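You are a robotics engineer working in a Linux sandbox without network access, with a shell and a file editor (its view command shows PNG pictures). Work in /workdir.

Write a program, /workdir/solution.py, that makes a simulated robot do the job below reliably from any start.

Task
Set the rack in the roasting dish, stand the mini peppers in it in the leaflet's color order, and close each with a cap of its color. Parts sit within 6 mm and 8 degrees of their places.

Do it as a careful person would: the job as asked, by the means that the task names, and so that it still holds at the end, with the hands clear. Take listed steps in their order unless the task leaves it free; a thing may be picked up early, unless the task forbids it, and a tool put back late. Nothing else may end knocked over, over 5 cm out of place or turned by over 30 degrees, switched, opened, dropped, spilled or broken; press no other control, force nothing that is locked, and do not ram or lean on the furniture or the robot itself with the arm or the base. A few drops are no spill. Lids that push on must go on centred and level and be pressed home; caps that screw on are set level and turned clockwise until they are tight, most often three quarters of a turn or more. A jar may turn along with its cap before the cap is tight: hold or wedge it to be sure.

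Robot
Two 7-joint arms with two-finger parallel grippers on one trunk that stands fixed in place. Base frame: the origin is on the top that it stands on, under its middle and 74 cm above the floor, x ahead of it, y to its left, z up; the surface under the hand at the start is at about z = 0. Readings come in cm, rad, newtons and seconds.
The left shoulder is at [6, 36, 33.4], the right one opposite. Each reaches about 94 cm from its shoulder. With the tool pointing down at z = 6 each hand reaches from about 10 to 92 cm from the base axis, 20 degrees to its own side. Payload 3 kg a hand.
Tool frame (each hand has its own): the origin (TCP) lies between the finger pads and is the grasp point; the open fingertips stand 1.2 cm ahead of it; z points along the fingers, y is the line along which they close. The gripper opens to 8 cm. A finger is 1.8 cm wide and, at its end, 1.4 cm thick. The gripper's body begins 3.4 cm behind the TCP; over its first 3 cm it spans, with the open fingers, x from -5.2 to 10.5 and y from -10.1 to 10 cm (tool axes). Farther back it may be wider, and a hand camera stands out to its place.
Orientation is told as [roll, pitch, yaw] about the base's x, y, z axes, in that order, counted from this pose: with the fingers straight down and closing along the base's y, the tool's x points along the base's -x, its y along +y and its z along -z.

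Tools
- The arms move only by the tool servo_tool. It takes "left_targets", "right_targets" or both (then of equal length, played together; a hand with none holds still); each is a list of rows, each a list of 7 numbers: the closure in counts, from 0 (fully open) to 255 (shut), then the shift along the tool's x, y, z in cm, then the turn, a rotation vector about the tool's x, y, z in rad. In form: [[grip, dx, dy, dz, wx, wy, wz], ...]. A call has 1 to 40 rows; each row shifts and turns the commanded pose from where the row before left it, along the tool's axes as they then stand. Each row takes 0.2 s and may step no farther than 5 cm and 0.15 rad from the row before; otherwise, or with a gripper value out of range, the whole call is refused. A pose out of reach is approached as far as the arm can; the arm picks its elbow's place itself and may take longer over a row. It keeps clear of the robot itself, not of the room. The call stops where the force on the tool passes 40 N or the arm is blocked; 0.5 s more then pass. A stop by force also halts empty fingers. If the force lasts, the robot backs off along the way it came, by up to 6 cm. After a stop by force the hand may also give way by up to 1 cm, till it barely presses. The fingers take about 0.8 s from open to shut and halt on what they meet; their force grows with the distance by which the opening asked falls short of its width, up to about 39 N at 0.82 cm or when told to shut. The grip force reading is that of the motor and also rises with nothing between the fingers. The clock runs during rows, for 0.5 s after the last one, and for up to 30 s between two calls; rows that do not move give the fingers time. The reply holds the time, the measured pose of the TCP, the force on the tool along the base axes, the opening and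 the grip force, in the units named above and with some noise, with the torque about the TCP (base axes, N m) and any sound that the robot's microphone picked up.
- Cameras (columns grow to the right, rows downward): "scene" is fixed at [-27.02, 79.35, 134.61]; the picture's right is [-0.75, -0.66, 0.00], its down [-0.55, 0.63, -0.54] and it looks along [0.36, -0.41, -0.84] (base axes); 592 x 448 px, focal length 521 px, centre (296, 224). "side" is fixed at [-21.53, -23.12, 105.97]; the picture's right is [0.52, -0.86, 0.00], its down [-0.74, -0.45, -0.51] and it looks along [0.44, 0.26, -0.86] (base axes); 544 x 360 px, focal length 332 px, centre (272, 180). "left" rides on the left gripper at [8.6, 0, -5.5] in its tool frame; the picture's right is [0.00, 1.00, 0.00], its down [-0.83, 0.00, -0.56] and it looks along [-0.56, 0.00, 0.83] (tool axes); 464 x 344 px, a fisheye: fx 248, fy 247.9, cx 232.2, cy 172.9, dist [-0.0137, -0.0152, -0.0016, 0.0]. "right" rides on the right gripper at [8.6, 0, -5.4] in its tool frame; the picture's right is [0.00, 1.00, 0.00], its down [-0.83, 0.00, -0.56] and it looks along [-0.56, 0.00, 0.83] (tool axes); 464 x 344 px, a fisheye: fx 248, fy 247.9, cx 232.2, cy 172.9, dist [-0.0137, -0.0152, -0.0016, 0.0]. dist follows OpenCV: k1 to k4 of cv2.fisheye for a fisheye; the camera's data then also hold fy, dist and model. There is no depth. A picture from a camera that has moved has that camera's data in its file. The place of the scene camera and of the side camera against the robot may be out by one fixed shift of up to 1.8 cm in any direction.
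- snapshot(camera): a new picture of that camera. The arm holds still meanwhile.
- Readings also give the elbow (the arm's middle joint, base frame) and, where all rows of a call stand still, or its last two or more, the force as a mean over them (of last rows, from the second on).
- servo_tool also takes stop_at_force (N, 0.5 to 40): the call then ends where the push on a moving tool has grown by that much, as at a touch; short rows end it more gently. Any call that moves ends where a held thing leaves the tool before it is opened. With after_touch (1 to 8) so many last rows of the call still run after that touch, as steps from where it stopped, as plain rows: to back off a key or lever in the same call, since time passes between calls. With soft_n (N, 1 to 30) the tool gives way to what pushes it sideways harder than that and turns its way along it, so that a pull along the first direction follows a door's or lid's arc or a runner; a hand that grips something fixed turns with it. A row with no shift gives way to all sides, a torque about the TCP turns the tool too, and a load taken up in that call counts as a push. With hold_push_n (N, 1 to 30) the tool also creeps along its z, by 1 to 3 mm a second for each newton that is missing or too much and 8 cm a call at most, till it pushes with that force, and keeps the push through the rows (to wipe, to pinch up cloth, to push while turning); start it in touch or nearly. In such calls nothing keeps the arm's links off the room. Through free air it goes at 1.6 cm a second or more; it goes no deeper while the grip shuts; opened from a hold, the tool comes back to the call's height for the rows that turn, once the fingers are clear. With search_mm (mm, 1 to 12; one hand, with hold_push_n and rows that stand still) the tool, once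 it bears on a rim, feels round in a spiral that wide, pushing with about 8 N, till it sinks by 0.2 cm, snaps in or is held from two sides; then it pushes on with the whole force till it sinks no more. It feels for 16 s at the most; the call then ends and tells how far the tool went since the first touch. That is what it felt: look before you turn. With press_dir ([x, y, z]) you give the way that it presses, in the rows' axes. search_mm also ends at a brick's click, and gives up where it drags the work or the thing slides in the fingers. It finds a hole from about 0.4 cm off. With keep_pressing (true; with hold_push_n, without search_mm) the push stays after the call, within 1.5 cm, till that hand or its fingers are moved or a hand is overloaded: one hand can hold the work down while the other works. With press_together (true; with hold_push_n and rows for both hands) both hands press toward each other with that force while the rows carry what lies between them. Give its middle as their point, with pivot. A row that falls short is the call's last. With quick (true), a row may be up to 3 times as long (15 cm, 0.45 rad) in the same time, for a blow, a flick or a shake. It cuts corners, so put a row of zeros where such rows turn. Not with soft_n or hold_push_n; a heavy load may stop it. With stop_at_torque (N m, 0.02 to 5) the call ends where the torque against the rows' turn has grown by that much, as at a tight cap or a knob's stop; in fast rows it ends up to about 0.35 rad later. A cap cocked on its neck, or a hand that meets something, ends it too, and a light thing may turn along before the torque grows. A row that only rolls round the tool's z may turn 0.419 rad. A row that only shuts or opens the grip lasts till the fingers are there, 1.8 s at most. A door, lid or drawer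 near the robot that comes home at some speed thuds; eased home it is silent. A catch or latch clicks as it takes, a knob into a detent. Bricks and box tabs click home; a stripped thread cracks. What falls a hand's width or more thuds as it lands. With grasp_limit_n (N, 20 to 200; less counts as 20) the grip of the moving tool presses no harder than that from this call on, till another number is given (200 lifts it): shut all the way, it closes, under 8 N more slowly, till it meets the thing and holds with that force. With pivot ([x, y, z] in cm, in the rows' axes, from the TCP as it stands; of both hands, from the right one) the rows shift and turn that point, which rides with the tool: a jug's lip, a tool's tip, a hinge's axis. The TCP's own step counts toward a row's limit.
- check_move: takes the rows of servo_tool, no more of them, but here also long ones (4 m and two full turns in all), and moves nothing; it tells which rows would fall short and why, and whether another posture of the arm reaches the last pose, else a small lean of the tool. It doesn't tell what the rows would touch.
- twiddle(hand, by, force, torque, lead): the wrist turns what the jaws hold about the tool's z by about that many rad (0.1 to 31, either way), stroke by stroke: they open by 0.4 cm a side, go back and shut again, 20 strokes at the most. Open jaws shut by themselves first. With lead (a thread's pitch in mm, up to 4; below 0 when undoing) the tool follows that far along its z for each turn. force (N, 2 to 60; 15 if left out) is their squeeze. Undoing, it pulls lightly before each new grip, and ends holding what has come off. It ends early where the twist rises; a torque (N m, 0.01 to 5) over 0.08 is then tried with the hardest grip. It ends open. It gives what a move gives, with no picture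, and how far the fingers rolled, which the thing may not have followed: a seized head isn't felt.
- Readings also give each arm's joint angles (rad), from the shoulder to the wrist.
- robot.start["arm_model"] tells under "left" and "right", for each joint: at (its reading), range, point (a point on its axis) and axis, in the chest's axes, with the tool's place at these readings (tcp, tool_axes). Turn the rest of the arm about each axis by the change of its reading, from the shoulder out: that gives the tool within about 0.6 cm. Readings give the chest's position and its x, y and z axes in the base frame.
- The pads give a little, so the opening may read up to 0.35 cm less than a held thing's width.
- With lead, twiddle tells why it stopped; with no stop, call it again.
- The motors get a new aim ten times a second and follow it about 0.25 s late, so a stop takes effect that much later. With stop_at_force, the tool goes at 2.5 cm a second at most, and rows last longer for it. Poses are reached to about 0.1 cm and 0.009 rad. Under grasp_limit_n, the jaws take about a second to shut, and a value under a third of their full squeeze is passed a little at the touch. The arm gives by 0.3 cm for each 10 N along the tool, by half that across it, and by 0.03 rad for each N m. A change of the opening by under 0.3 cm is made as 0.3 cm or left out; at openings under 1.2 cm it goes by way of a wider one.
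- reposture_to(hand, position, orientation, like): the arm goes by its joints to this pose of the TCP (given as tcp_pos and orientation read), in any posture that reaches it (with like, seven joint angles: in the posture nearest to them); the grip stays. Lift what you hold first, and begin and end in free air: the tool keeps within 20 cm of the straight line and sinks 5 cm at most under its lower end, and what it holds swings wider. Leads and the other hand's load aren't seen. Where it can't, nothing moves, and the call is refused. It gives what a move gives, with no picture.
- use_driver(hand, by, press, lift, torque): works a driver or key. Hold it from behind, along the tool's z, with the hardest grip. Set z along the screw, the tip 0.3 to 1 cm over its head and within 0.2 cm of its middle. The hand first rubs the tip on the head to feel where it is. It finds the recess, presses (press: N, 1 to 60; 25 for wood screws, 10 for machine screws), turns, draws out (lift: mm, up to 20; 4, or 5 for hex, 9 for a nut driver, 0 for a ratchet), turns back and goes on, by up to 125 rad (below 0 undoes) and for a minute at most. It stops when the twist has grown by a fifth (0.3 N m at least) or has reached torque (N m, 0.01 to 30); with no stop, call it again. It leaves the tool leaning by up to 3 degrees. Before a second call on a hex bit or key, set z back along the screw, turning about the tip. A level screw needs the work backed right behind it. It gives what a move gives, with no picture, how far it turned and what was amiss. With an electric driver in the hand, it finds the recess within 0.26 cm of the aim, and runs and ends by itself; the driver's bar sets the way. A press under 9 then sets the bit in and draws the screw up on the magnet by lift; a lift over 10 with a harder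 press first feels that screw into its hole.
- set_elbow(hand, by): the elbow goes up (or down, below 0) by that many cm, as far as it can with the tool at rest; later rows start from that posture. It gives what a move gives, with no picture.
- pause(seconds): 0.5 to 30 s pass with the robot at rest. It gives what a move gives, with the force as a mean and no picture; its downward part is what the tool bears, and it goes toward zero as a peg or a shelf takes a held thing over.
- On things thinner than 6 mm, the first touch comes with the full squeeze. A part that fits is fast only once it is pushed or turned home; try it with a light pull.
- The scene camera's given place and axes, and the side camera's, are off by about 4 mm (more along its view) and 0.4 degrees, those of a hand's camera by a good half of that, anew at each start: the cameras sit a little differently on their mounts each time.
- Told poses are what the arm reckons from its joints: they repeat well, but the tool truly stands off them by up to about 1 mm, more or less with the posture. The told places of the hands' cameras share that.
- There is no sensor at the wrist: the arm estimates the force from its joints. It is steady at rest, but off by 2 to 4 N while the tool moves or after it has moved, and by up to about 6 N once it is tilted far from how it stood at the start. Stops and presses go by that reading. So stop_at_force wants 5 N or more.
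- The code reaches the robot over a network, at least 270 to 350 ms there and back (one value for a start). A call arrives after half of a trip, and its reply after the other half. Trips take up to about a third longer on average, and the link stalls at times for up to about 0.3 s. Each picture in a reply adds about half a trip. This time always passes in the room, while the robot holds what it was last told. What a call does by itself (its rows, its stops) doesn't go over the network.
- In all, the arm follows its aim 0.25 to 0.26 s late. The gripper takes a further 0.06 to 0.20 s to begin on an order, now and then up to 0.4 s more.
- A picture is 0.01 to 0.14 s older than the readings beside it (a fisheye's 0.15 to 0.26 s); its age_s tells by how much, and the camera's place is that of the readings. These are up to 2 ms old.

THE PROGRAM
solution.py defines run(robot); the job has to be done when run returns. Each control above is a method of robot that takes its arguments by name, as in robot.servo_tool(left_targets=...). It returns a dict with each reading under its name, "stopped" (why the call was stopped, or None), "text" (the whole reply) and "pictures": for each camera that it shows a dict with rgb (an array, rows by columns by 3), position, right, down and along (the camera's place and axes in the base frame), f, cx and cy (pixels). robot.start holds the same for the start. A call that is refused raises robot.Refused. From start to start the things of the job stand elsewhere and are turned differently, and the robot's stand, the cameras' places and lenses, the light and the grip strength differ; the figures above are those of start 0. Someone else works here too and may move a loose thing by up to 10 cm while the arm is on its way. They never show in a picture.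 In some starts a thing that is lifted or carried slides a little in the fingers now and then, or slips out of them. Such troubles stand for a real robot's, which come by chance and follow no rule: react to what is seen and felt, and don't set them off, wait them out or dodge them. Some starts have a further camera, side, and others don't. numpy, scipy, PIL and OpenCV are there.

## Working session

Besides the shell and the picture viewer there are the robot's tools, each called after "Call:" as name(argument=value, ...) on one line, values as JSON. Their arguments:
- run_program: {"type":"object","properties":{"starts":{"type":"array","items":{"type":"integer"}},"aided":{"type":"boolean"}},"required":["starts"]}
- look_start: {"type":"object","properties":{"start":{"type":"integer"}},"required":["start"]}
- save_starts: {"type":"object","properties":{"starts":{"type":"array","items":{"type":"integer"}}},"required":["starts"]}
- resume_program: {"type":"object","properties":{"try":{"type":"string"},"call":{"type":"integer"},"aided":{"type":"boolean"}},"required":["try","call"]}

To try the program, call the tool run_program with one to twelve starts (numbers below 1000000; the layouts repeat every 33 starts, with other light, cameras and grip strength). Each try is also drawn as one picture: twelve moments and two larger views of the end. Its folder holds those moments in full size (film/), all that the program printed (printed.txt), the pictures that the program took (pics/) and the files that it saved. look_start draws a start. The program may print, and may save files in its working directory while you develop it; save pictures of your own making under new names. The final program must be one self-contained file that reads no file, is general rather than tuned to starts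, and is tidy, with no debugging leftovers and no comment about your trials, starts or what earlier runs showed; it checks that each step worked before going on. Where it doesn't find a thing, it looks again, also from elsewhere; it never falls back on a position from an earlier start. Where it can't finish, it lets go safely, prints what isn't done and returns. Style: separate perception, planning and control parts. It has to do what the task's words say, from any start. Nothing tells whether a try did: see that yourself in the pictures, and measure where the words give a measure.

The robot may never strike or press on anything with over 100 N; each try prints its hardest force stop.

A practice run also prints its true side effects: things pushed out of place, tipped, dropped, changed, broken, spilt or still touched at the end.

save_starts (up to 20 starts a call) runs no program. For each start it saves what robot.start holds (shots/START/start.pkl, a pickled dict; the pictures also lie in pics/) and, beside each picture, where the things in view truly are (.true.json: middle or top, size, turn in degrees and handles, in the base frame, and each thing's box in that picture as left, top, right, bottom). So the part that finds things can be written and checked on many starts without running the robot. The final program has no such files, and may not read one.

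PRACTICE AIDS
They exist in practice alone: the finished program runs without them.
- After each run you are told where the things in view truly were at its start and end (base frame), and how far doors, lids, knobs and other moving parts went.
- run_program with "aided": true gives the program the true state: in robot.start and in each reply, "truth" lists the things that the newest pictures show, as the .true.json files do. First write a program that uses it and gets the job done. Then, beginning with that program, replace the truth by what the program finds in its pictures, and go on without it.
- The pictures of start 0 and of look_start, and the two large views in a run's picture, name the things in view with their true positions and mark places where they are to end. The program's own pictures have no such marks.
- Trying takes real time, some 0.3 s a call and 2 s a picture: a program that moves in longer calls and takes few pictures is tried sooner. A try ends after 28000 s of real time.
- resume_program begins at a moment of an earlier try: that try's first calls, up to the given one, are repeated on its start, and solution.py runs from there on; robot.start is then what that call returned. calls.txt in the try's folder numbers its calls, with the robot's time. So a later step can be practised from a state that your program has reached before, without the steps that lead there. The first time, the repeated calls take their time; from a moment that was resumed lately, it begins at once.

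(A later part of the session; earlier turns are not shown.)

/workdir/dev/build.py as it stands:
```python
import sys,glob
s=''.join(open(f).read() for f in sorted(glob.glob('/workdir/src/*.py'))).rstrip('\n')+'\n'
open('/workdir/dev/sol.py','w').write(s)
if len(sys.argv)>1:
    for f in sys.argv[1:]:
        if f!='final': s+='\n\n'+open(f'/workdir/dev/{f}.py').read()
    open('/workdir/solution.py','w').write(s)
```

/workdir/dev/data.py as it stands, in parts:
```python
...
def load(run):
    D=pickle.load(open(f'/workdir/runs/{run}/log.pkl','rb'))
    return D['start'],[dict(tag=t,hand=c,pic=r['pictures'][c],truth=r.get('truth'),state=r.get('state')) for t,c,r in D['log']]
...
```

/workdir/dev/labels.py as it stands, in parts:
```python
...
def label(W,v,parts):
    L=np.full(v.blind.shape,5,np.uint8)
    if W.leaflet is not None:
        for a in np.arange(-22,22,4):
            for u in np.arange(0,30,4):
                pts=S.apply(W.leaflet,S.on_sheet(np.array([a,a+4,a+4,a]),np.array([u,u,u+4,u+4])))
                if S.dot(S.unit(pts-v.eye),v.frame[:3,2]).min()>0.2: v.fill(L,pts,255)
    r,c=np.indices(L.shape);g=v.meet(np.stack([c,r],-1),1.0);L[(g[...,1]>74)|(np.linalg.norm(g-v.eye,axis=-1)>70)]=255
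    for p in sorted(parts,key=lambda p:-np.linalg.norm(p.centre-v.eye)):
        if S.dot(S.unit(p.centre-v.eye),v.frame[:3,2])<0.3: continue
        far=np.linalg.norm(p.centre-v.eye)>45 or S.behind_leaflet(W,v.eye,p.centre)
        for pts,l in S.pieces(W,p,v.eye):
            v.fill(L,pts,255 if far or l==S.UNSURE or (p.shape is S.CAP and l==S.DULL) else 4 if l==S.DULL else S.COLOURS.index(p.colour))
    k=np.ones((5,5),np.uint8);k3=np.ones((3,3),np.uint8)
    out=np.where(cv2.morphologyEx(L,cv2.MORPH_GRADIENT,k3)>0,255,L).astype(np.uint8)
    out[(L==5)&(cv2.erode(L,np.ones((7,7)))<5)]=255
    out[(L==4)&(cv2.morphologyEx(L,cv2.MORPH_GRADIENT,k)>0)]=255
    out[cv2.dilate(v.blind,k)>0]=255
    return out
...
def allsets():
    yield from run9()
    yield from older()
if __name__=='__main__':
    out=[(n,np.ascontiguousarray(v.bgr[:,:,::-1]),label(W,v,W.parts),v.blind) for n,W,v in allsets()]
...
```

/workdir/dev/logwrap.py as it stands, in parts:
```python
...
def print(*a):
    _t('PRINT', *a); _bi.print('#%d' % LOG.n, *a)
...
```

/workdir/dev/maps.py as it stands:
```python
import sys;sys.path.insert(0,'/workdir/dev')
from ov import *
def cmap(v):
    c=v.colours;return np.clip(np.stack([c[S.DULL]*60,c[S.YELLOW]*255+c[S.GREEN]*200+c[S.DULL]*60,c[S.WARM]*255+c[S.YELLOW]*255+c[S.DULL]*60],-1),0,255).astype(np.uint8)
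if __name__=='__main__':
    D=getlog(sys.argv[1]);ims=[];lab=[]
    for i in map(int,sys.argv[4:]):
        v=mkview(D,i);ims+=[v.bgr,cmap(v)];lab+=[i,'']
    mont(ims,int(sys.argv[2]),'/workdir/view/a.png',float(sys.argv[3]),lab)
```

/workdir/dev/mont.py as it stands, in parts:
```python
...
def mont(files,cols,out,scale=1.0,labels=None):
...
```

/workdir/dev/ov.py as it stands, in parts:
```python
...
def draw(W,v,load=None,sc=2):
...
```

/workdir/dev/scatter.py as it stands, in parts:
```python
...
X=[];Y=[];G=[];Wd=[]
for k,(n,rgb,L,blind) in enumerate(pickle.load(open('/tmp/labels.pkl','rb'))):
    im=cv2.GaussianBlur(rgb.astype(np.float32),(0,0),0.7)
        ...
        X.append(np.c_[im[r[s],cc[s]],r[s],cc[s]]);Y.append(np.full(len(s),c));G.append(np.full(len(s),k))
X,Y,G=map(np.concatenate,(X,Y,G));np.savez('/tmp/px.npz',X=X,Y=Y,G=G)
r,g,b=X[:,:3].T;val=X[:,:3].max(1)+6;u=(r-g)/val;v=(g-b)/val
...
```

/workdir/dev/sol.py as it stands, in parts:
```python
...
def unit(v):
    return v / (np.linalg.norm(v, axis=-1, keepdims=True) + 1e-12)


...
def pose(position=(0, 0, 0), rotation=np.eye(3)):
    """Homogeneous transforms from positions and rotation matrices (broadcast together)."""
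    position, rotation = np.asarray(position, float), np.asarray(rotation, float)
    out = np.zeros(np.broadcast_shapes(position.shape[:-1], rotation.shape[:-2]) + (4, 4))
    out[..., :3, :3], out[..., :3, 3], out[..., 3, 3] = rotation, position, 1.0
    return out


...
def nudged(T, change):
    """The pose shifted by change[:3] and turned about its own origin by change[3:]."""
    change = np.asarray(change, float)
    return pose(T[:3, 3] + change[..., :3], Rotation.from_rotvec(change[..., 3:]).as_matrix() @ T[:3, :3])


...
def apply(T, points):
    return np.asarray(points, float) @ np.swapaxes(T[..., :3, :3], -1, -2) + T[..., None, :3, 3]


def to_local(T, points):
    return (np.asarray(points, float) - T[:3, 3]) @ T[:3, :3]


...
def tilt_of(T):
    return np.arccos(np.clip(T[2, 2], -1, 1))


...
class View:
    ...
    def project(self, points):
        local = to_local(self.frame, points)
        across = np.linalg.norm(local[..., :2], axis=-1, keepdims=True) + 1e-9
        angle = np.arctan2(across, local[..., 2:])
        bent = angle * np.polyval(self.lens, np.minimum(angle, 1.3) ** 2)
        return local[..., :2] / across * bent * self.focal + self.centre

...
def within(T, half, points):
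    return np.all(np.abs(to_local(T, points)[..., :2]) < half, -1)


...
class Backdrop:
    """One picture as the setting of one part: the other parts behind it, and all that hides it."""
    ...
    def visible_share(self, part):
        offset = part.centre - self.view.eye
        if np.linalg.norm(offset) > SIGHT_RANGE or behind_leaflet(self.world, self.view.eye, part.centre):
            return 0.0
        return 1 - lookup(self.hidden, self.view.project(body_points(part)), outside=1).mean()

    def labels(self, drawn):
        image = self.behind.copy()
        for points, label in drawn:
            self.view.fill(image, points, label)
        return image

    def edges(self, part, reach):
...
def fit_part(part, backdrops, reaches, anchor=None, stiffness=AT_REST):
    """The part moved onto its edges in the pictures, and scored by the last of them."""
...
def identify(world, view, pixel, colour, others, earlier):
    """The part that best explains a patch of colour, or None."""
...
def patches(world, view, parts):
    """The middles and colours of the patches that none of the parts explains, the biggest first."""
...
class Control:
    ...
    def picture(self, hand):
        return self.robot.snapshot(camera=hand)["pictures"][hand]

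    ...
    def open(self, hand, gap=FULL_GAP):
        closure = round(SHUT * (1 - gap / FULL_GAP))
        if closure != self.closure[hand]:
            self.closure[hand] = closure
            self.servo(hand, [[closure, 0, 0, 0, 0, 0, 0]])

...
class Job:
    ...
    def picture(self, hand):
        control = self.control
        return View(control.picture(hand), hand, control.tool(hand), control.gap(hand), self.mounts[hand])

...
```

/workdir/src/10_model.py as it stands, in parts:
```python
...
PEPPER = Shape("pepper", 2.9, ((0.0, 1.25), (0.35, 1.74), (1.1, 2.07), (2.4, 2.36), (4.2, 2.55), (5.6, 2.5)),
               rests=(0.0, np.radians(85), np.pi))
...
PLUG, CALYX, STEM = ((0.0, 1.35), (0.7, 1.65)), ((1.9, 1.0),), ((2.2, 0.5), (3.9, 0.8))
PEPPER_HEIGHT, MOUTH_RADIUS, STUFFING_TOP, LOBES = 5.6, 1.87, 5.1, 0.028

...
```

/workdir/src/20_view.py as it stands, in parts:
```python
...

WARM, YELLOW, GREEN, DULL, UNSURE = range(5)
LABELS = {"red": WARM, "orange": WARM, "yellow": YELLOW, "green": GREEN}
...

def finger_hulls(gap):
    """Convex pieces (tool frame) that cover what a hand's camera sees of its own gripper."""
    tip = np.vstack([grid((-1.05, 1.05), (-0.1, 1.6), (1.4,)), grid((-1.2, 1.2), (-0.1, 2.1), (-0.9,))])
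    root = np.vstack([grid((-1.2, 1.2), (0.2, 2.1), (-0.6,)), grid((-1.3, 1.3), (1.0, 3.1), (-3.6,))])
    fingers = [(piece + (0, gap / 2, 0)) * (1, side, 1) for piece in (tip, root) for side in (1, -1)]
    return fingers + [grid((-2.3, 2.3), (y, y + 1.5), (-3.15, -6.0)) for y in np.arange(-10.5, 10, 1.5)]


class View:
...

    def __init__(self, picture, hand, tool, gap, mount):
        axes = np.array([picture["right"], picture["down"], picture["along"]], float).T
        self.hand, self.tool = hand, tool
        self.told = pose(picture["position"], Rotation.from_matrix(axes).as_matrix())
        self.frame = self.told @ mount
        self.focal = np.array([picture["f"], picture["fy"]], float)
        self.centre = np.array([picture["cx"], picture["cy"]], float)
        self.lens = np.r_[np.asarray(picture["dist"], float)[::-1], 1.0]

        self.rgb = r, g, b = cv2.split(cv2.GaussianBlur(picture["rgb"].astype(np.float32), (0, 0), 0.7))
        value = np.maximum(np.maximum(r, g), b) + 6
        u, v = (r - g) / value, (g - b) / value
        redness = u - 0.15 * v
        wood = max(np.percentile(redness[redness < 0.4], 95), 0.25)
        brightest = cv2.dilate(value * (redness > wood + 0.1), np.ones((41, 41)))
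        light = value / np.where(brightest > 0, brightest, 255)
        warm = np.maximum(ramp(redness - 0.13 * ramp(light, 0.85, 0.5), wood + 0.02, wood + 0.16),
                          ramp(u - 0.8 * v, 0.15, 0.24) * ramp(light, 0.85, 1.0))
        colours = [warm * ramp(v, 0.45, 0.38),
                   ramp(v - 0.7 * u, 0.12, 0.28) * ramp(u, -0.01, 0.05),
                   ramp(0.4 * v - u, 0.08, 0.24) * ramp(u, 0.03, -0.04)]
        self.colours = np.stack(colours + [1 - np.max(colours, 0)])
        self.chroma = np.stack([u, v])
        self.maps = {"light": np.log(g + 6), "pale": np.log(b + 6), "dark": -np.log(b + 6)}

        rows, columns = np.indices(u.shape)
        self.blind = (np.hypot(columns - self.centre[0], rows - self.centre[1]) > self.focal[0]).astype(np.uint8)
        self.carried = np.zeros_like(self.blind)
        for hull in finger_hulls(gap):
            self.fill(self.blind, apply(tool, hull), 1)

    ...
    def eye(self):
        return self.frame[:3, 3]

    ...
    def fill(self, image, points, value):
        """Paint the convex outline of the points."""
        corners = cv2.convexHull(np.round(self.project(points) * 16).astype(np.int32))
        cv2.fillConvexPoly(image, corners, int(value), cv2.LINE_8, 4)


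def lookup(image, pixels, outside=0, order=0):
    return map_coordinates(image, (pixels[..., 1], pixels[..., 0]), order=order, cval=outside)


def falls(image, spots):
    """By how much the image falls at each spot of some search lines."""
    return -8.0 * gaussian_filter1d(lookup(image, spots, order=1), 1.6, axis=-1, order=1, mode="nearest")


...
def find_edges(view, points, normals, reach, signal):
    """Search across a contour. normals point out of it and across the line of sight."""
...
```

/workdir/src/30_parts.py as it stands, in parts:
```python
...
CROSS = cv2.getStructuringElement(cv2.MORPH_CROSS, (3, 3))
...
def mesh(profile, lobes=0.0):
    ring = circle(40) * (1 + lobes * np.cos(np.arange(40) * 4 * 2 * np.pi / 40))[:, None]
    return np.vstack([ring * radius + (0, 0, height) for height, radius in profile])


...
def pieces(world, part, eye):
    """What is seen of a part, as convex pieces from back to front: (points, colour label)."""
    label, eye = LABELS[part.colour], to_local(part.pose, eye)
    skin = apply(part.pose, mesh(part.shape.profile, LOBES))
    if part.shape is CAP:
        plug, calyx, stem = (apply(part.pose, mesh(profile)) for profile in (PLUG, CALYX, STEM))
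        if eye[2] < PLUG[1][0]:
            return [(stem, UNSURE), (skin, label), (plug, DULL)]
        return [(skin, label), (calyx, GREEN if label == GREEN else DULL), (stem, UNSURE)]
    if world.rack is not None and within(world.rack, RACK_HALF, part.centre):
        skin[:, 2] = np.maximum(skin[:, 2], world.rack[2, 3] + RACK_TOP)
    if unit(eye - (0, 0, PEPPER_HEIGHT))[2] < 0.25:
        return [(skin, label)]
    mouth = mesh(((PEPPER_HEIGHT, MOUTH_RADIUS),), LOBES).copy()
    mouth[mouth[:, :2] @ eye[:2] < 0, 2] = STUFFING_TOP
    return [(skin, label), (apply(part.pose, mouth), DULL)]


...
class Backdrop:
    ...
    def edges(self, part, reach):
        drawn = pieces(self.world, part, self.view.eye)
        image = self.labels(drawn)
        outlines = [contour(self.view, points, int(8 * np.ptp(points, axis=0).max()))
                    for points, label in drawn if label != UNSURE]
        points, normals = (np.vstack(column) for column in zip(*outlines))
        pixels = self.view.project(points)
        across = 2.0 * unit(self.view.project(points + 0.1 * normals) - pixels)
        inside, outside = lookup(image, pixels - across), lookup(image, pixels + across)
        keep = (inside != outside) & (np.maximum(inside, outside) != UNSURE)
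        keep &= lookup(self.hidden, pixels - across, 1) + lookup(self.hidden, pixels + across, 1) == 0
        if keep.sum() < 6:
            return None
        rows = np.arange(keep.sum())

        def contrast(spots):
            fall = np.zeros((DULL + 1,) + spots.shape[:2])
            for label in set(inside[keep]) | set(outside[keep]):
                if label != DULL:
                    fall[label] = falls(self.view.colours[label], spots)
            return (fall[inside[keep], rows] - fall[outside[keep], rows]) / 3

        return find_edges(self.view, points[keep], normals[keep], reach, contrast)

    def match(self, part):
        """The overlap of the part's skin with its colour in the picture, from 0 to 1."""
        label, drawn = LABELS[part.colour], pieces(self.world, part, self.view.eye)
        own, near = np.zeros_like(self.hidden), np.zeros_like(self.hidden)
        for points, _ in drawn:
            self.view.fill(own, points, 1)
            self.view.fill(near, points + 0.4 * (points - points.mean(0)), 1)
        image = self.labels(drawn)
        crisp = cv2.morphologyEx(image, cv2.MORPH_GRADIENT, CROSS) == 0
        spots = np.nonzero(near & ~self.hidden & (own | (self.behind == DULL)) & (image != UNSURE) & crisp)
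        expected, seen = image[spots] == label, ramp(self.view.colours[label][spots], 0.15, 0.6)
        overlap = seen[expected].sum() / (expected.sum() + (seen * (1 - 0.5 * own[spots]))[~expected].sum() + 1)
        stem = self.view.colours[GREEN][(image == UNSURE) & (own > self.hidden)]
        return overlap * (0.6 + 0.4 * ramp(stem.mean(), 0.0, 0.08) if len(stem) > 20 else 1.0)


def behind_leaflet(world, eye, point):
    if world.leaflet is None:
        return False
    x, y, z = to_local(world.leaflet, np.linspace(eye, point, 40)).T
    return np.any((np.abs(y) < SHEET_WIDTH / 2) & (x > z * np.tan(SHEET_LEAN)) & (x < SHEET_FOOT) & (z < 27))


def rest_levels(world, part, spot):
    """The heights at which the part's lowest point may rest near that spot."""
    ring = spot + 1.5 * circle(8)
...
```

View /workdir/view/a.png

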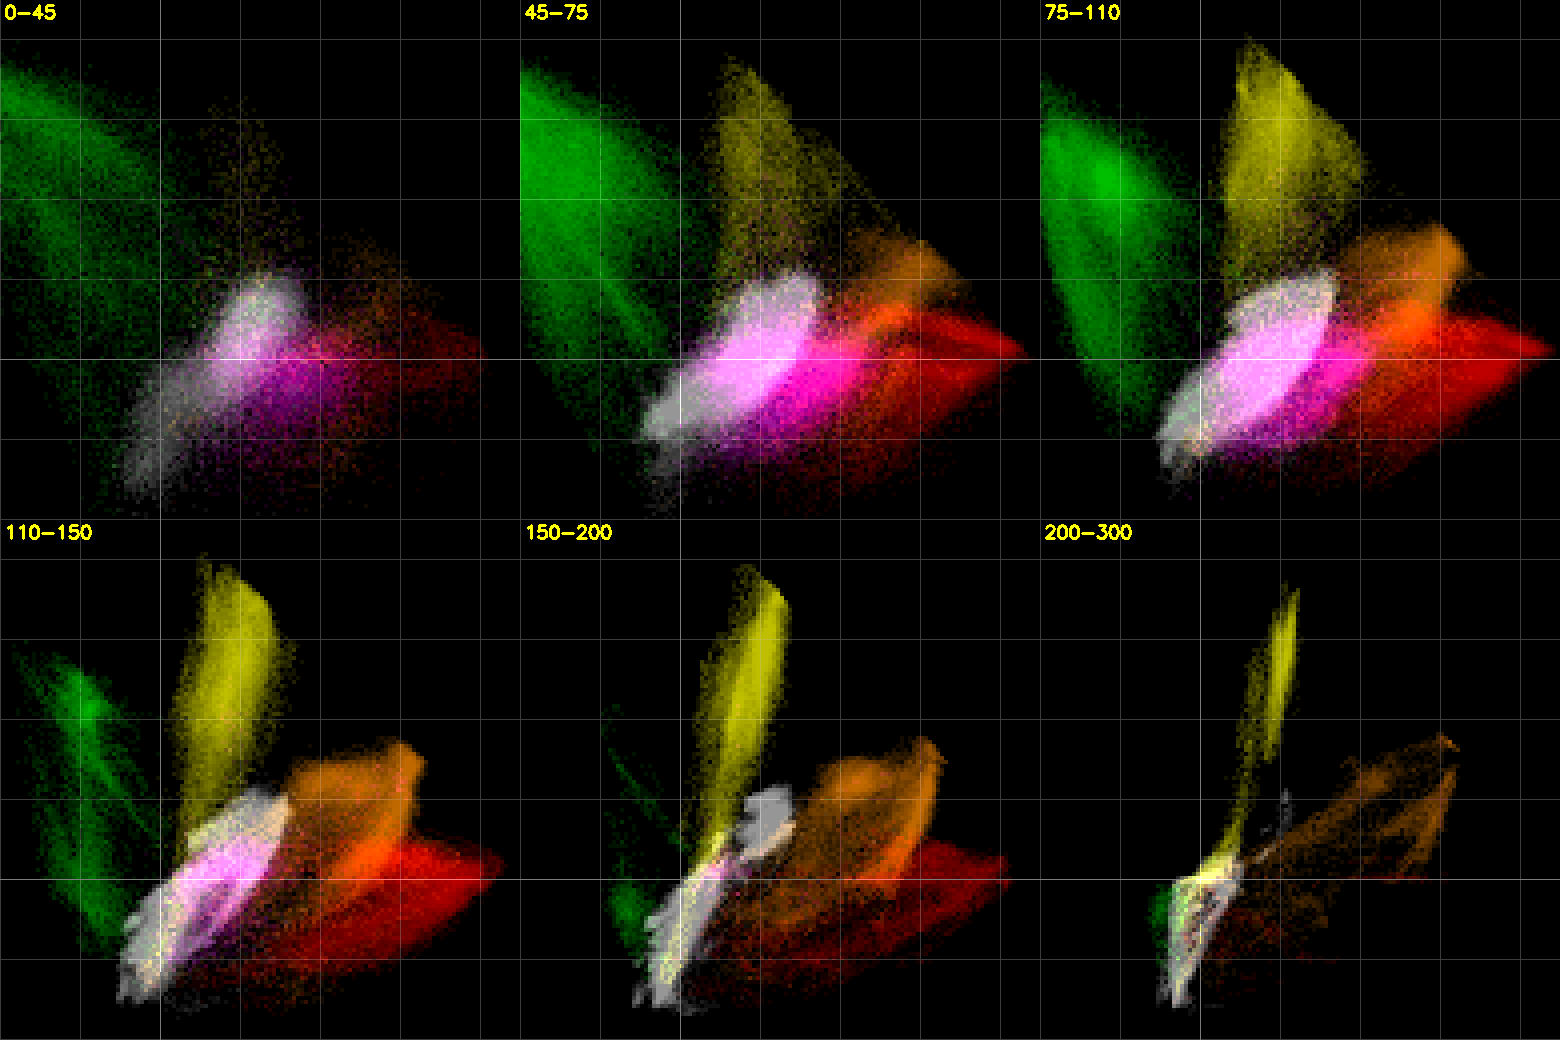

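```bash
cd /workdir && export OMP_NUM_THREADS=2; cat > dev/mlp.py <<'EOF'
import sys,pickle,cv2,numpy as np,os
rng=np.random.default_rng(0)
def feats(rgb,blind):
    im=cv2.GaussianBlur(rgb.astype(np.float32),(0,0),0.7);r,g,b=cv2.split(im);val=im.max(-1)+6;u=(r-g)/val;v=(g-b)/val;l=np.log(val/100)
    F={'u':u,'v':v,'l':l}
    ok=blind==0;red=u-0.15*v;w=ok&(u>0.08)&(u<0.38)&(v>-0.05)&(v<0.3)&(val>35)
    if w.sum()<500: w=ok
    F['wu']=np.percentile(u[w],90);F['wv']=np.percentile(v[w],90);F['wl']=np.median(l[w])
    for k in (15,31):
        K=np.ones((k,k));F['top%d'%k]=l-cv2.morphologyEx(l,cv2.MORPH_OPEN,K);F['hi%d'%k]=cv2.dilate(l,K)-l
    for s in (2,6):
        for n in 'uvl': F[n+'%d'%s]=cv2.GaussianBlur(F[n],(0,0),s)
    F['tex']=cv2.GaussianBlur(np.abs(l-F['l2']),(0,0),3)*5
    F['yel']=cv2.dilate(cv2.GaussianBlur(v-0.7*u,(0,0),1.5),np.ones((15,15)))
    return F
if not os.path.exists('/tmp/ft.npz'):
    P=np.load('/tmp/px.npz');X,Y,G=P['X'],P['Y'],P['G'];out={}
    for k,(n,rgb,L,blind) in enumerate(pickle.load(open('/tmp/labels.pkl','rb'))):
        F=feats(rgb,blind);r,c=X[G==k,3:].astype(int).T
        for n,f in F.items(): out.setdefault(n,[]).append(np.broadcast_to(f,L.shape)[r,c].astype(np.float32))
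    np.savez('/tmp/ft.npz',Y=Y,G=G,**{n:np.concatenate(o) for n,o in out.items()})
Z=dict(np.load('/tmp/ft.npz'));Y6=Z['Y'];Y=np.array([0,0,1,2,3,3])[Y6]
def train(names,H=16,it=6000):
    X=np.stack([Z[n] for n in names],1);X=(X-X.mean(0))/X.std(0)
    W=[rng.normal(0,0.5,(X.shape[1],H)),np.zeros(H),rng.normal(0,0.3,(H,4)),np.zeros(4)];m=[0*w for w in W];s=[0*w for w in W]
    for t in range(it):
        i=rng.integers(len(X),size=1024);h=np.maximum(X[i]@W[0]+W[1],0);o=h@W[2]+W[3];p=np.exp(o-o.max(1,keepdims=True));p/=p.sum(1,keepdims=True)
        p[np.arange(len(i)),Y[i]]-=1;p/=len(i);dh=p@W[2].T*(h>0);g=[X[i].T@dh,dh.sum(0),h.T@p,p.sum(0)]
        for k in range(4): m[k]=.9*m[k]+.1*g[k];s[k]=.99*s[k]+.01*g[k]**2;W[k]-=0.02*(1-t/it)*m[k]/(np.sqrt(s[k])+1e-8)
    pr=(np.maximum(X@W[0]+W[1],0)@W[2]+W[3]).argmax(1);report(' '.join(names),pr)
def report(n,pr): print('%-60s'%n,' '.join('%s %.1f'%(c,100*np.mean(pr[Y6==k]!=Y[Y6==k])) for k,c in enumerate(('red','or','yel','gr','stuff','bg'))))
if __name__=='__main__':
    b=['u','v','l']
    for n in (b,b+['wu','wv','wl'],b+['top15'],b+['top31'],b+['hi15'],b+['hi31'],b+['tex'],b+['u2','v2','l2'],b+['u6','v6','l6'],b+['yel'],[k for k in Z if k not in 'YG']): train(n)
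EOF
python3 dev/mlp.py
```

```text
u v l                                                        red 4.0 or 5.9 yel 4.7 gr 1.4 stuff 3.5 bg 0.1
u v l wu wv wl                                               red 3.2 or 4.7 yel 3.9 gr 1.2 stuff 3.8 bg 0.1
u v l top15                                                  red 3.7 or 5.3 yel 4.4 gr 1.5 stuff 3.3 bg 0.1
u v l top31                                                  red 3.6 or 5.4 yel 4.2 gr 1.4 stuff 4.0 bg 0.1
u v l hi15                                                   red 2.8 or 5.1 yel 3.6 gr 1.2 stuff 3.4 bg 0.1
u v l hi31                                                   red 2.7 or 5.1 yel 3.8 gr 1.3 stuff 3.1 bg 0.1
u v l tex                                                    red 3.4 or 4.8 yel 3.4 gr 1.2 stuff 3.5 bg 0.1
u v l u2 v2 l2                                               red 3.0 or 5.1 yel 3.5 gr 0.9 stuff 3.6 bg 0.1
u v l u6 v6 l6                                               red 2.4 or 4.0 yel 3.9 gr 0.9 stuff 3.2 bg 0.1
u v l yel                                                    red 3.8 or 5.6 yel 2.7 gr 0.8 stuff 3.7 bg 0.1
u v l wu wv wl top15 hi15 top31 hi31 u2 v2 l2 u6 v6 l6 tex yel red 1.1 or 2.1 yel 1.3 gr 0.6 stuff 2.7 bg 0.1
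```

```bash
cd /workdir && export OMP_NUM_THREADS=2; cat > dev/fitrule.py <<'EOF'
import sys;sys.path.insert(0,'/workdir/dev')
from mlp import *
from scipy.optimize import minimize
s=rng.choice(len(Y),250000,replace=False);u,v,l,y,y6=Z['u'][s].astype(float),Z['v'][s].astype(float),Z['l'][s].astype(float),Y[s],Y6[s];val=100*np.exp(l);wu=Z['wu'][s]
print('wu pct',np.percentile(Z['wu'],[1,10,50,90,99]),'wv',np.percentile(Z['wv'],[1,10,50,90,99]))
def ramp(x,a,b): return np.clip((x-a)/(b-a),0,1)
def fit(name,margin,p0,cls,wneg):
    pos=y==cls;w=np.where(pos,1,wneg[y6])
    def loss(p):
        m=margin(p)/0.025*np.where(pos,1,-1);return np.mean(w*np.minimum(np.logaddexp(0,-m),4+0.05*np.abs(m)))
    p=minimize(loss,p0,method='Powell',options=dict(xtol=1e-3,ftol=1e-4)).x;pr=margin(p)>0
    print(name,np.round(p,3),' '.join('%s %.2f'%(c,100*np.mean(pr[y6==k]!=pos[y6==k])) for k,c in enumerate(('red','or','yel','gr','stuff','bg'))),'loss %.4f'%loss(p))
wn=np.array([1,1,1,1,0.7,6.])
K=(60,130,200)
fit('warm',lambda p:np.minimum(np.maximum(u-p[0]*v-np.interp(val,K,p[1:4]),-1),u-p[4]*v-p[5]),[0.3,0.42,0.28,0.18,1,0],0,wn)
fit('warm2',lambda p:np.minimum(u-np.interp(val,K,p[6:9])*v-np.interp(val,K,p[1:4]),u-p[4]*v-p[5]),[0.3,0.42,0.28,0.18,1,0,0,0.5,0.7],0,wn)
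fit('warm3',lambda p:np.minimum(u-np.interp(val,K,p[6:9])*v-np.interp(val,K,p[1:4])-p[0]*(wu-0.27),u-p[4]*v-p[5]),[0.3,0.42,0.28,0.18,1,0,0,0.5,0.7],0,wn)
fit('yellow',lambda p:np.minimum(np.minimum(v-np.interp(val,K,p[6:9])*u-np.interp(val,K,p[1:4]),u-p[4]*v-p[5]),v-u+p[0]),[0.0,0.2,0.15,0.05,0,0,.7,.7,.7],1,wn)
fit('yellow1',lambda p:np.minimum(v-p[0]*u-np.interp(val,K,p[1:4]),u-p[4]*v-p[5]),[0.9,0.2,0.15,0.05,0,0],1,wn)
fit('green',lambda p:np.minimum(p[0]*v-u-np.interp(val,K,p[1:4]),-u+p[4]*v+p[5]),[0.4,0.1,0.1,0.1,0,0],2,wn)
EOF
python3 dev/fitrule.py; grep -n "^#100[0-9] \|^#101[01] " /tmp/tr.txt | grep look | cut -c1-170
```

```text
wu pct [0.18290986 0.22935702 0.26856998 0.30357802 0.31429875] wv [0.10642071 0.11516809 0.14123099 0.17250782 0.20812476]
warm [ 0.277  0.418  0.341  0.245  1.176 -0.02 ] red 5.23 or 13.65 yel 0.04 gr 0.00 stuff 5.59 bg 0.01 loss 0.0549
warm2 [ 0.3    0.42   0.347  0.219  1.321 -0.009  0.198  0.22   0.555] red 5.38 or 12.86 yel 0.04 gr 0.00 stuff 4.88 bg 0.01 loss 0.0532
warm3 [ 0.968  0.428  0.333  0.223  1.29  -0.015  0.171  0.265  0.506] red 5.12 or 10.37 yel 0.07 gr 0.00 stuff 5.32 bg 0.00 loss 0.0472
yellow [-0.066  0.236  0.097  0.186 -0.108  0.058  0.328  0.996 -1.135] red 0.00 or 0.02 yel 8.37 gr 0.43 stuff 0.31 bg 0.00 loss 0.0260
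yellow1 [ 0.856  0.119  0.125  0.079 -0.185  0.092] red 0.00 or 0.02 yel 8.48 gr 0.48 stuff 0.34 bg 0.00 loss 0.0272
green [ 0.627  0.089  0.111  0.127 -0.191  0.095] red 0.00 or 0.00 yel 0.03 gr 3.84 stuff 0.08 bg 0.00 loss 0.0121
1248:#1000 t2082 c379 look -> pic340 8P 7C dish[31.1, 17.69, -90.87] rack[31.07, 18.57, 0.4, -90.34]
1255:#1006 t2094 c380 look -> pic341 7P 7C dish[31.1, 17.69, -90.87] rack[31.09, 18.59, 0.4, -90.44] LOAD orange pepper c[26.77, 30.45, 12.39] tilt3 s0.94 v3 intool[0.88,
1262:#1011 t2105 c380 look -> pic342 7P 6C dish[31.11, 17.58, -90.83] rack[31.03, 18.58, 0.4, -90.52]
```

```bash
cd /workdir && export OMP_NUM_THREADS=1; grep look /tmp/tr.txt | sed -E 's/.*(pic[0-9]+).*dish(\[[^]]*\]).*/\1 \2/' | awk '{y=$3+0; if (y-p>0.2||p-y>0.2) printf "%s %s %s %s | ", $1,$2,$3,$4; p=y}'; python3 dev/ov.py 009_start0 3 1.4 16 17 18 92 103 340
```

```text
pic10 [31.2, 18.93, -90.98] | pic310 [32.23, 17.47, -90.56] | pic315 [31.29, 18.08, -90.61] | pic318 [31.13, 17.85, -90.87] | pic322 [31.16, 17.58, -90.81] | 
```

View /workdir/view/a.png

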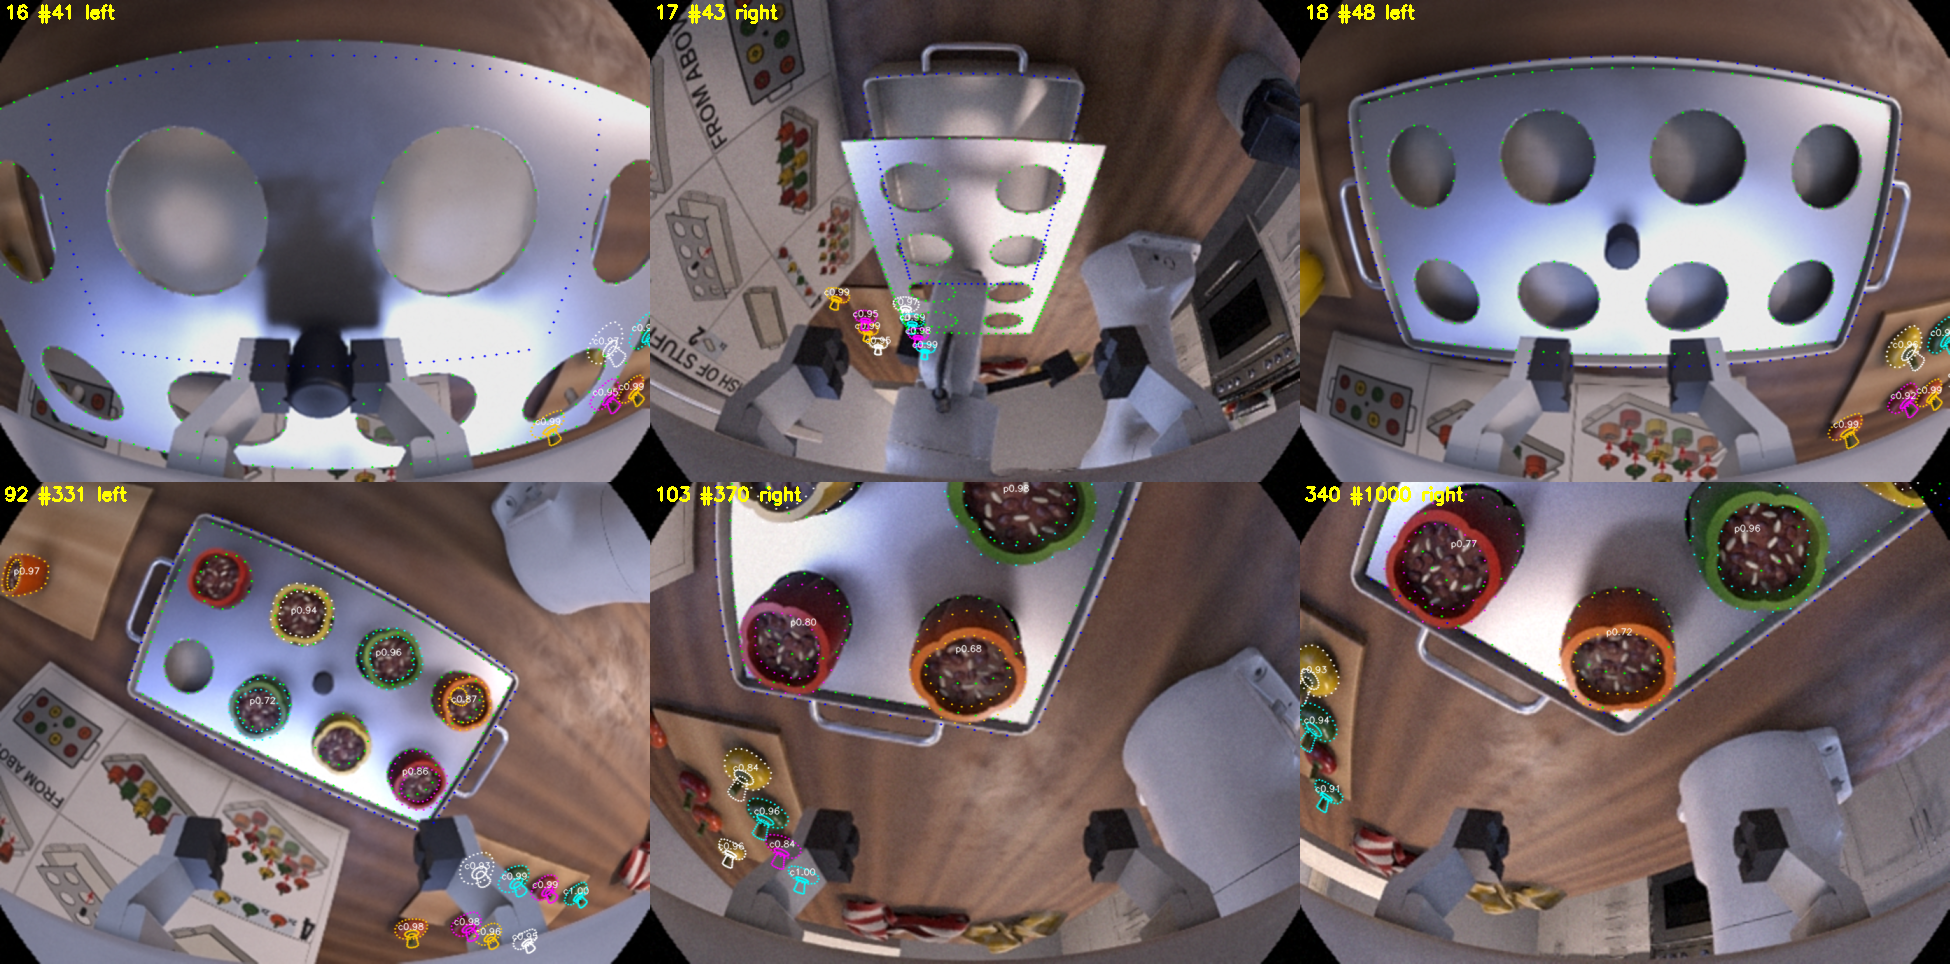

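```bash
cd /workdir && export OMP_NUM_THREADS=1; cat > dev/evalone.py <<'EOF'
"""single-picture evaluation: score and fit from truth, identification from scratch"""
import sys,time;sys.path.insert(0,'/workdir/dev')
from labels import *
from multiprocessing import Pool
np.set_printoptions(precision=2,suppress=True,linewidth=200)
def job(k):
    n,W,v=SETS[k];out=[];rng=np.random.default_rng(k);true=list(W.parts)
    for p in true:
        d=np.linalg.norm(p.centre-v.eye)
        if d>42 or d<14 or S.unit(p.centre-v.eye)[2]>-0.6: continue
        oth=[q for q in true if q is not p];B=S.Backdrop(W,v,p,oth)
        if B.visible_share(p)<0.85: continue
        q=S.replace(p,pose=S.nudged(p.pose,np.r_[rng.normal(0,0.25,2),0,0,0,0]))
        f=S.fit_part(q,[B],(0.8,0.5,0.4,0.3));res='-'
        if rng.random()<0.45:
            W2=S.replace(W,parts=oth);res='miss'
            for px,col in S.patches(W2,v,oth):
                if np.linalg.norm(px-v.project(p.centre))<3.5*248/d:
                    g=S.identify(W2,v,px,col,oth,[])
                    if g: res='ok' if (g.shape is p.shape and g.colour==p.colour and np.linalg.norm(g.centre-p.centre)<1.5 and abs(S.tilt_of(g.pose)-S.tilt_of(p.pose))<0.4) else 'as %s t%.0f e%.1f s%.2f'%(g,np.degrees(S.tilt_of(g.pose)),np.linalg.norm(g.centre-p.centre),g.score)
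                    if res=='ok': break
        indish=bool(S.within(W.dish,S.DISH_HALF,p.centre))
        out.append((k,n,str(p),indish,d,f.score,np.linalg.norm(f.centre-p.centre),np.degrees(np.arccos(min(1,f.pose[:3,2]@p.pose[:3,2]))),res,S.tilt_of(p.pose)))
    return out
if __name__=='__main__':
    cv2.setNumThreads(1);t=time.time()
    SETS=[s for i,s in enumerate(((n,S.replace(W,parts=list(W.parts)),v) for n,W,v in allsets())) if i%2==int(sys.argv[1])]
    R=[r for x in Pool(2).map(job,range(len(SETS)),4) for r in x];pickle.dump(R,open('/tmp/one.pkl','wb'))
    for name,sel in [(c+' '+s+(' dish' if dsh else ''),[r for r in R if r[2]==c+' '+s and r[3]==dsh]) for s,dsh in (('pepper',False),('pepper',True),('cap',False)) for c in S.COLOURS]:
        if not sel: continue
        a=np.array([r[5:8] for r in sel]);ids=[r[8] for r in sel if r[8]!='-']
        print('%-19s n%3d score'%(name,len(sel)),np.percentile(a[:,0],[2,10,50]),'err',np.percentile(a[:,1],[50,90,98]),'tilt',np.percentile(a[:,2],[50,90,98]).round(0),'id %d/%d miss %d'%(ids.count('ok'),len(ids),ids.count('miss')))
    print('; '.join('%s %s t%.0f %s'%(r[1],r[2],np.degrees(r[9]),r[8]) for r in R if r[8].startswith('as'))[:1500]);print(time.time()-t)
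EOF
python3 dev/evalone.py 0
```

```text
red pepper          n 28 score [0.82 0.92 0.95] err [0.16 0.26 0.34] tilt [2. 3. 4.] id 15/15 miss 0
orange pepper       n 41 score [0.6  0.69 0.8 ] err [0.13 0.24 0.29] tilt [3. 7. 7.] id 19/21 miss 2
yellow pepper       n 30 score [0.51 0.76 0.98] err [0.16 0.36 0.44] tilt [ 1.  8. 15.] id 11/14 miss 3
green pepper        n 39 score [0.93 0.96 0.98] err [0.12 0.22 0.23] tilt [1. 2. 5.] id 14/14 miss 0
red pepper dish     n 48 score [0.54 0.59 0.8 ] err [0.22 0.34 0.36] tilt [4. 7. 9.] id 14/21 miss 7
orange pepper dish  n 48 score [0.48 0.58 0.73] err [0.27 0.55 0.74] tilt [ 6. 11. 17.] id 6/20 miss 6
yellow pepper dish  n 47 score [0.21 0.3  0.85] err [0.24 0.41 1.06] tilt [ 3. 12. 30.] id 19/21 miss 2
green pepper dish   n 47 score [0.54 0.64 0.96] err [0.2 0.3 0.5] tilt [ 4.  7. 11.] id 17/22 miss 2
red cap             n 74 score [0.8  0.95 0.99] err [0.09 0.15 0.18] tilt [2. 4. 5.] id 46/46 miss 0
orange cap          n 53 score [0.94 0.97 0.99] err [0.11 0.19 0.22] tilt [2. 3. 5.] id 28/30 miss 1
yellow cap          n 72 score [0.89 0.93 0.96] err [0.14 0.26 0.4 ] tilt [3. 5. 7.] id 33/33 miss 0
green cap           n 67 score [0.92 0.96 0.99] err [0.12 0.19 0.21] tilt [1. 3. 4.] id 29/29 miss 0
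009:49 orange pepper t0 as orange cap t159 e2.5 s0.86; 009:107 green pepper t0 as green cap t116 e1.3 s0.83; 009:121 orange pepper t0 as orange cap t164 e2.4 s0.89; 009:123 orange pepper t0 as orange cap t168 e2.3 s0.81; 009:137 orange pepper t0 as orange cap t163 e2.4 s0.88; 009:151 orange pepper t0 as orange cap t156 e2.4 s0.87; 009:155 green pepper t0 as green cap t132 e0.6 s0.79; 009:155 orange pepper t0 as red pepper t8 e0.3 s0.75; 009:165 orange pepper t0 as orange cap t162 e2.5 s0.89; 009:167 orange pepper t0 as orange cap t167 e2.4 s0.86; 009:169 green pepper t0 as green cap t129 e1.3 s0.79; 008_start28:9 orange cap t29 as orange cap t2 e0.4 s0.87
30.576568603515625
```

```bash
cd /workdir && export OMP_NUM_THREADS=1; python3 - <<'EOF'
import re
def sub(f,a,b,n=1):
    s=open(f).read(); assert s.count(a)>=1,(f,a); open(f,'w').write(s.replace(a,b) if n==0 else s.replace(a,b,n))
f='src/20_view.py'
s=open(f).read()
i=s.index("        self.rgb = r, g, b"); j=s.index("        rows, columns = np.indices")
s=s[:i]+'''        self.rgb = r, g, b = cv2.split(cv2.GaussianBlur(picture["rgb"].astype(np.float32), (0, 0), 0.7))
        value = np.maximum(np.maximum(r, g), b) + 6
        self.chroma = np.stack([r - g, g - b]) / value
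        self.colours = colour_maps(*self.chroma, value)
        self.maps = {"bright": np.log(value), "light": np.log(g + 6), "pale": np.log(b + 6), "dark": -np.log(b + 6)}

'''+s[j:].replace("np.indices(u.shape)","np.indices(value.shape)")
s=s.replace("WARM, YELLOW, GREEN, DULL, UNSURE = range(5)","WARM, YELLOW, GREEN, DULL, HOLLOW, UNSURE = range(6)")
s=s.replace('''def finger_hulls''','''def colour_maps(u, v, value):
    """How surely each pixel is red or orange, yellow, green, or none of them.

    u is its share of red over green, v of green over blue. Glare pales a bright skin, while wood
    and stuffing are reddest in the shade; so the bounds go by the pixel's value and by the wood.
    """
    def by_value(*bounds):
        return np.interp(value, (60, 130, 200), bounds)

    wooden = (u > 0.08) & (u < 0.38) & (v > -0.05) & (v < 0.3) & (value > 35)
    wood = np.percentile(u[wooden], 90) if wooden.sum() > 2000 else 0.27
    margins = [np.minimum(u - by_value(0.17, 0.3, 0.55) * v - wood - by_value(0.13, 0.05, -0.06), u - 1.1 * v),
               np.minimum(v - 0.86 * u - by_value(0.12, 0.11, 0.06), u + 0.19 * v - 0.06),
               np.minimum(0.63 * v - u - by_value(0.09, 0.11, 0.13), 0.06 - u - 0.19 * v)]
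    colours = [ramp(margin, -width, width) for margin, width in zip(margins, (0.06, 0.07, 0.07))]
    return np.stack(colours + [1 - np.max(colours, 0)]).astype(np.float32)


def finger_hulls''')
s=s.replace("def __init__(self, picture, hand, tool, gap, mount):","def __init__(self, picture, hand, tool, gap, mount, screens=()):")
s=s.replace("self.hand, self.tool = hand, tool","self.hand, self.tool, self.screens = hand, tool, list(screens)")
open(f,'w').write(s)

f='src/30_parts.py'
sub(f,'''    mouth = mesh(((PEPPER_HEIGHT, MOUTH_RADIUS),), LOBES).copy()
    mouth[mouth[:, :2] @ eye[:2] < 0, 2] = STUFFING_TOP
    return [(skin, label), (apply(part.pose, mouth), DULL)]''','''    return [(skin, label), (apply(part.pose, mesh(MOUTH, LOBES)), HOLLOW)]''')
sub('src/10_model.py',"PEPPER_HEIGHT, MOUTH_RADIUS, STUFFING_TOP, LOBES = 5.6, 1.87, 5.1, 0.028","PEPPER_HEIGHT, LOBES = 5.6, 0.028\nMOUTH = ((PEPPER_HEIGHT, 1.9),)")
s=open(f).read()
i=s.index("        keep = (inside != outside)"); j=s.index("def behind_leaflet")
s=s[:i]+'''        keep = (inside != outside) & (np.maximum(inside, outside) != UNSURE)
        keep &= lookup(self.hidden, pixels - across, 1) + lookup(self.hidden, pixels + across, 1) == 0
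        if keep.sum() < 6:
            return None
        points, normals, inside, outside = points[keep], normals[keep], inside[keep], outside[keep]
        on_rim = (to_local(part.pose, points)[:, 2] > PEPPER_HEIGHT - 0.1) & (drawn[-1][1] == HOLLOW)

        def contrast(spots):
            fall = np.zeros((UNSURE,) + spots.shape[:2])
            for label in {*inside, *outside} - {DULL, HOLLOW}:
                fall[label] = falls(self.view.colours[label], spots) / 3
            signal = fall[inside, np.arange(len(spots))] - fall[outside, np.arange(len(spots))]
            darkening = falls(self.view.maps["bright"], spots) / 2
            signal[on_rim] = np.maximum(signal, darkening)[on_rim]
            signal[inside == HOLLOW] = -darkening[inside == HOLLOW]
            return signal

        return find_edges(self.view, points, normals, reach, contrast)

    def match(self, part):
        """The overlap of the part's skin with its colour in the picture, from 0 to 1."""
        label, drawn = LABELS[part.colour], pieces(self.world, part, self.view.eye)
        own, near, rim = (np.zeros_like(self.hidden) for _ in range(3))
        for points, _ in drawn:
            self.view.fill(own, points, 1)
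            self.view.fill(near, points + 0.4 * (points - points.mean(0)), 1)
        if drawn[-1][1] == HOLLOW:
            self.view.fill(rim, apply(part.pose, mesh(PEPPER.profile[-1:], LOBES)), 1)
        image = self.labels(drawn)
        crisp = cv2.morphologyEx(image, cv2.MORPH_GRADIENT, CROSS) == 0
        spots = np.nonzero(near & ~self.hidden & (own | (self.behind == DULL)) & (image != UNSURE) & crisp)
        skin, hollow, on_rim = image[spots] == label, image[spots] == HOLLOW, (rim[spots] > 0) & (image[spots] == label)
        colour, bright = self.view.colours[label][spots], self.view.maps["bright"][spots]
        seen, stray = ramp(colour, 0.15, 0.6), ramp(colour, 0.4, 0.9) * (1 - 0.5 * own[spots])
        doubt = ramp(seen[skin].sum() / (skin.sum() + 1), 0.05, 0.25)
        if hollow.sum() > 10 and on_rim.sum() > 10:
            shade = np.median(bright[hollow])
            seen[on_rim] = np.maximum(seen, 0.85 * ramp(bright - shade, 0.3, 0.6))[on_rim]
            stray[hollow] *= ramp(bright[hollow] - np.median(bright[on_rim]), -0.45, -0.15)
            doubt *= 0.6 + 0.4 * ramp(np.median(bright[on_rim]) - shade, 0.0, 0.25)
        stem = self.view.colours[GREEN][(image == UNSURE) & (own > self.hidden)]
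        if len(stem) > 20:
            doubt *= 0.6 + 0.4 * ramp(stem.mean(), 0.0, 0.08)
        return doubt * seen[skin].sum() / (skin.sum() + stray[~skin].sum() + 1)


'''+s[j:]
open(f,'w').write(s)
sub('dev/labels.py',"4 if l==S.DULL else","4 if l in(S.DULL,S.HOLLOW) else")
EOF
python3 dev/build.py; python3 dev/evalone.py 0
```

```text
red pepper          n 28 score [0.97 0.98 0.99] err [0.21 0.37 0.42] tilt [2. 3. 4.] id 15/15 miss 0
orange pepper       n 41 score [0.91 0.95 0.98] err [0.21 0.37 0.52] tilt [2. 5. 6.] id 21/21 miss 0
yellow pepper       n 30 score [0.87 0.9  0.98] err [0.25 0.54 0.63] tilt [2. 4. 5.] id 14/14 miss 0
green pepper        n 39 score [0.87 0.95 0.98] err [0.19 0.27 0.31] tilt [1. 3. 6.] id 11/14 miss 0
red pepper dish     n 48 score [0.91 0.92 0.97] err [0.15 0.28 0.35] tilt [2. 6. 8.] id 20/21 miss 0
orange pepper dish  n 48 score [0.82 0.93 0.97] err [0.2  0.49 0.66] tilt [3. 6. 7.] id 19/20 miss 0
yellow pepper dish  n 47 score [0.7  0.83 0.98] err [0.24 0.31 0.38] tilt [2. 5. 5.] id 19/21 miss 2
green pepper dish   n 47 score [0.76 0.91 0.98] err [0.17 0.27 0.31] tilt [2. 3. 3.] id 20/22 miss 0
red cap             n 74 score [0.88 0.96 0.99] err [0.14 0.23 0.27] tilt [2. 5. 5.] id 46/46 miss 0
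orange cap          n 53 score [0.95 0.97 0.99] err [0.16 0.28 0.35] tilt [2. 5. 7.] id 29/30 miss 0
yellow cap          n 72 score [0.91 0.93 0.96] err [0.19 0.39 0.5 ] tilt [3. 7. 9.] id 33/33 miss 0
green cap           n 67 score [0.97 0.99 1.  ] err [0.15 0.21 0.29] tilt [1. 3. 6.] id 29/29 miss 0
009:53 red pepper t0 as red cap t143 e2.4 s0.87; 009:155 green pepper t0 as green cap t130 e0.4 s0.87; 009:155 orange pepper t0 as red pepper t2 e0.0 s0.94; 009:169 green pepper t0 as green cap t126 e1.1 s0.83; 008_start28:9 orange cap t29 as orange cap t1 e0.4 s0.89; 008_start28:11 green pepper t1 as green cap t9 e1.7 s0.83; 008_start31:7 green pepper t3 as green cap t3 e1.9 s0.86; 008_start31:11 green pepper t3 as green cap t11 e1.8 s0.83
31.411442756652832
```

```bash
cd /workdir && export OMP_NUM_THREADS=1; cat > /tmp/c.py <<'EOF'
import sys;sys.path.insert(0,'/workdir/dev')
from labels import *
from maps import cmap
np.set_printoptions(precision=2,suppress=True,linewidth=200)
want={'009:53':'red','009:155':'green','009:169':'green','008_start28:11':'green','008_start31:7':'green','008_start31:11':'green'}
ims=[];off={}
for k,(n,W,v) in enumerate(allsets()):
    for p in W.parts:
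        d=np.linalg.norm(p.centre-v.eye)
        if d>42 or S.unit(p.centre-v.eye)[2]>-0.6: continue
        oth=[q for q in W.parts if q is not p];B=S.Backdrop(W,v,p,oth)
        if B.visible_share(p)<0.85: continue
        if k%3==0 and d<30:
            e=B.edges(p,0.4)
            if e is not None:
                loc=S.to_local(p.pose,e.points);r=np.hypot(loc[:,0],loc[:,1]);kind=np.where((r<2.0)&(loc[:,2]>5.5),'mouth',np.where(loc[:,2]>5.5,'rim',np.where((r<1.2)&(p.shape is S.CAP),'calyx','skin')))
                for kk in set(kind): off.setdefault((p.shape.name,kk,p.colour),[]).extend(e.offsets[(kind==kk)&(e.weights>5)])
        if want.get(n)==p.colour and p.shape is S.PEPPER:
            f=S.fit_part(p,[B],(0.8,0.5,0.4,0.3));im=draw(S.replace(W,parts=[f]),v,sc=3);u=(v.project(p.centre)*3).astype(int)
            im=np.pad(im,((150,150),(150,150),(0,0)));cm=np.pad(cv2.resize(cmap(v),None,fx=3,fy=3),((150,150),(150,150),(0,0)))
            ims+=[im[u[1]:u[1]+300,u[0]:u[0]+300].copy(),cm[u[1]:u[1]+300,u[0]:u[0]+300].copy()]
for k in sorted(off): print(k[0],k[1],k[2],len(off[k]),'%.3f'%np.median(off[k]),end=' | ')
mont(ims,6,'/workdir/view/a.png',1)
EOF
python3 /tmp/c.py
```

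```text
cap calyx orange 45 -0.062 | cap calyx red 110 -0.056 | cap calyx yellow 58 -0.361 | cap skin green 333 0.037 | cap skin orange 178 0.058 | cap skin red 382 0.044 | cap skin yellow 198 0.084 | pepper mouth green 775 0.050 | pepper mouth orange 660 0.029 | pepper mouth red 552 0.054 | pepper mouth yellow 485 0.040 | pepper rim green 565 0.024 | pepper rim orange 478 -0.004 | pepper rim red 482 0.020 | pepper rim yellow 345 0.001 | pepper skin green 629 0.008 | pepper skin orange 489 0.059 | pepper skin red 424 0.007 | pepper skin yellow 341 0.048 | 
```

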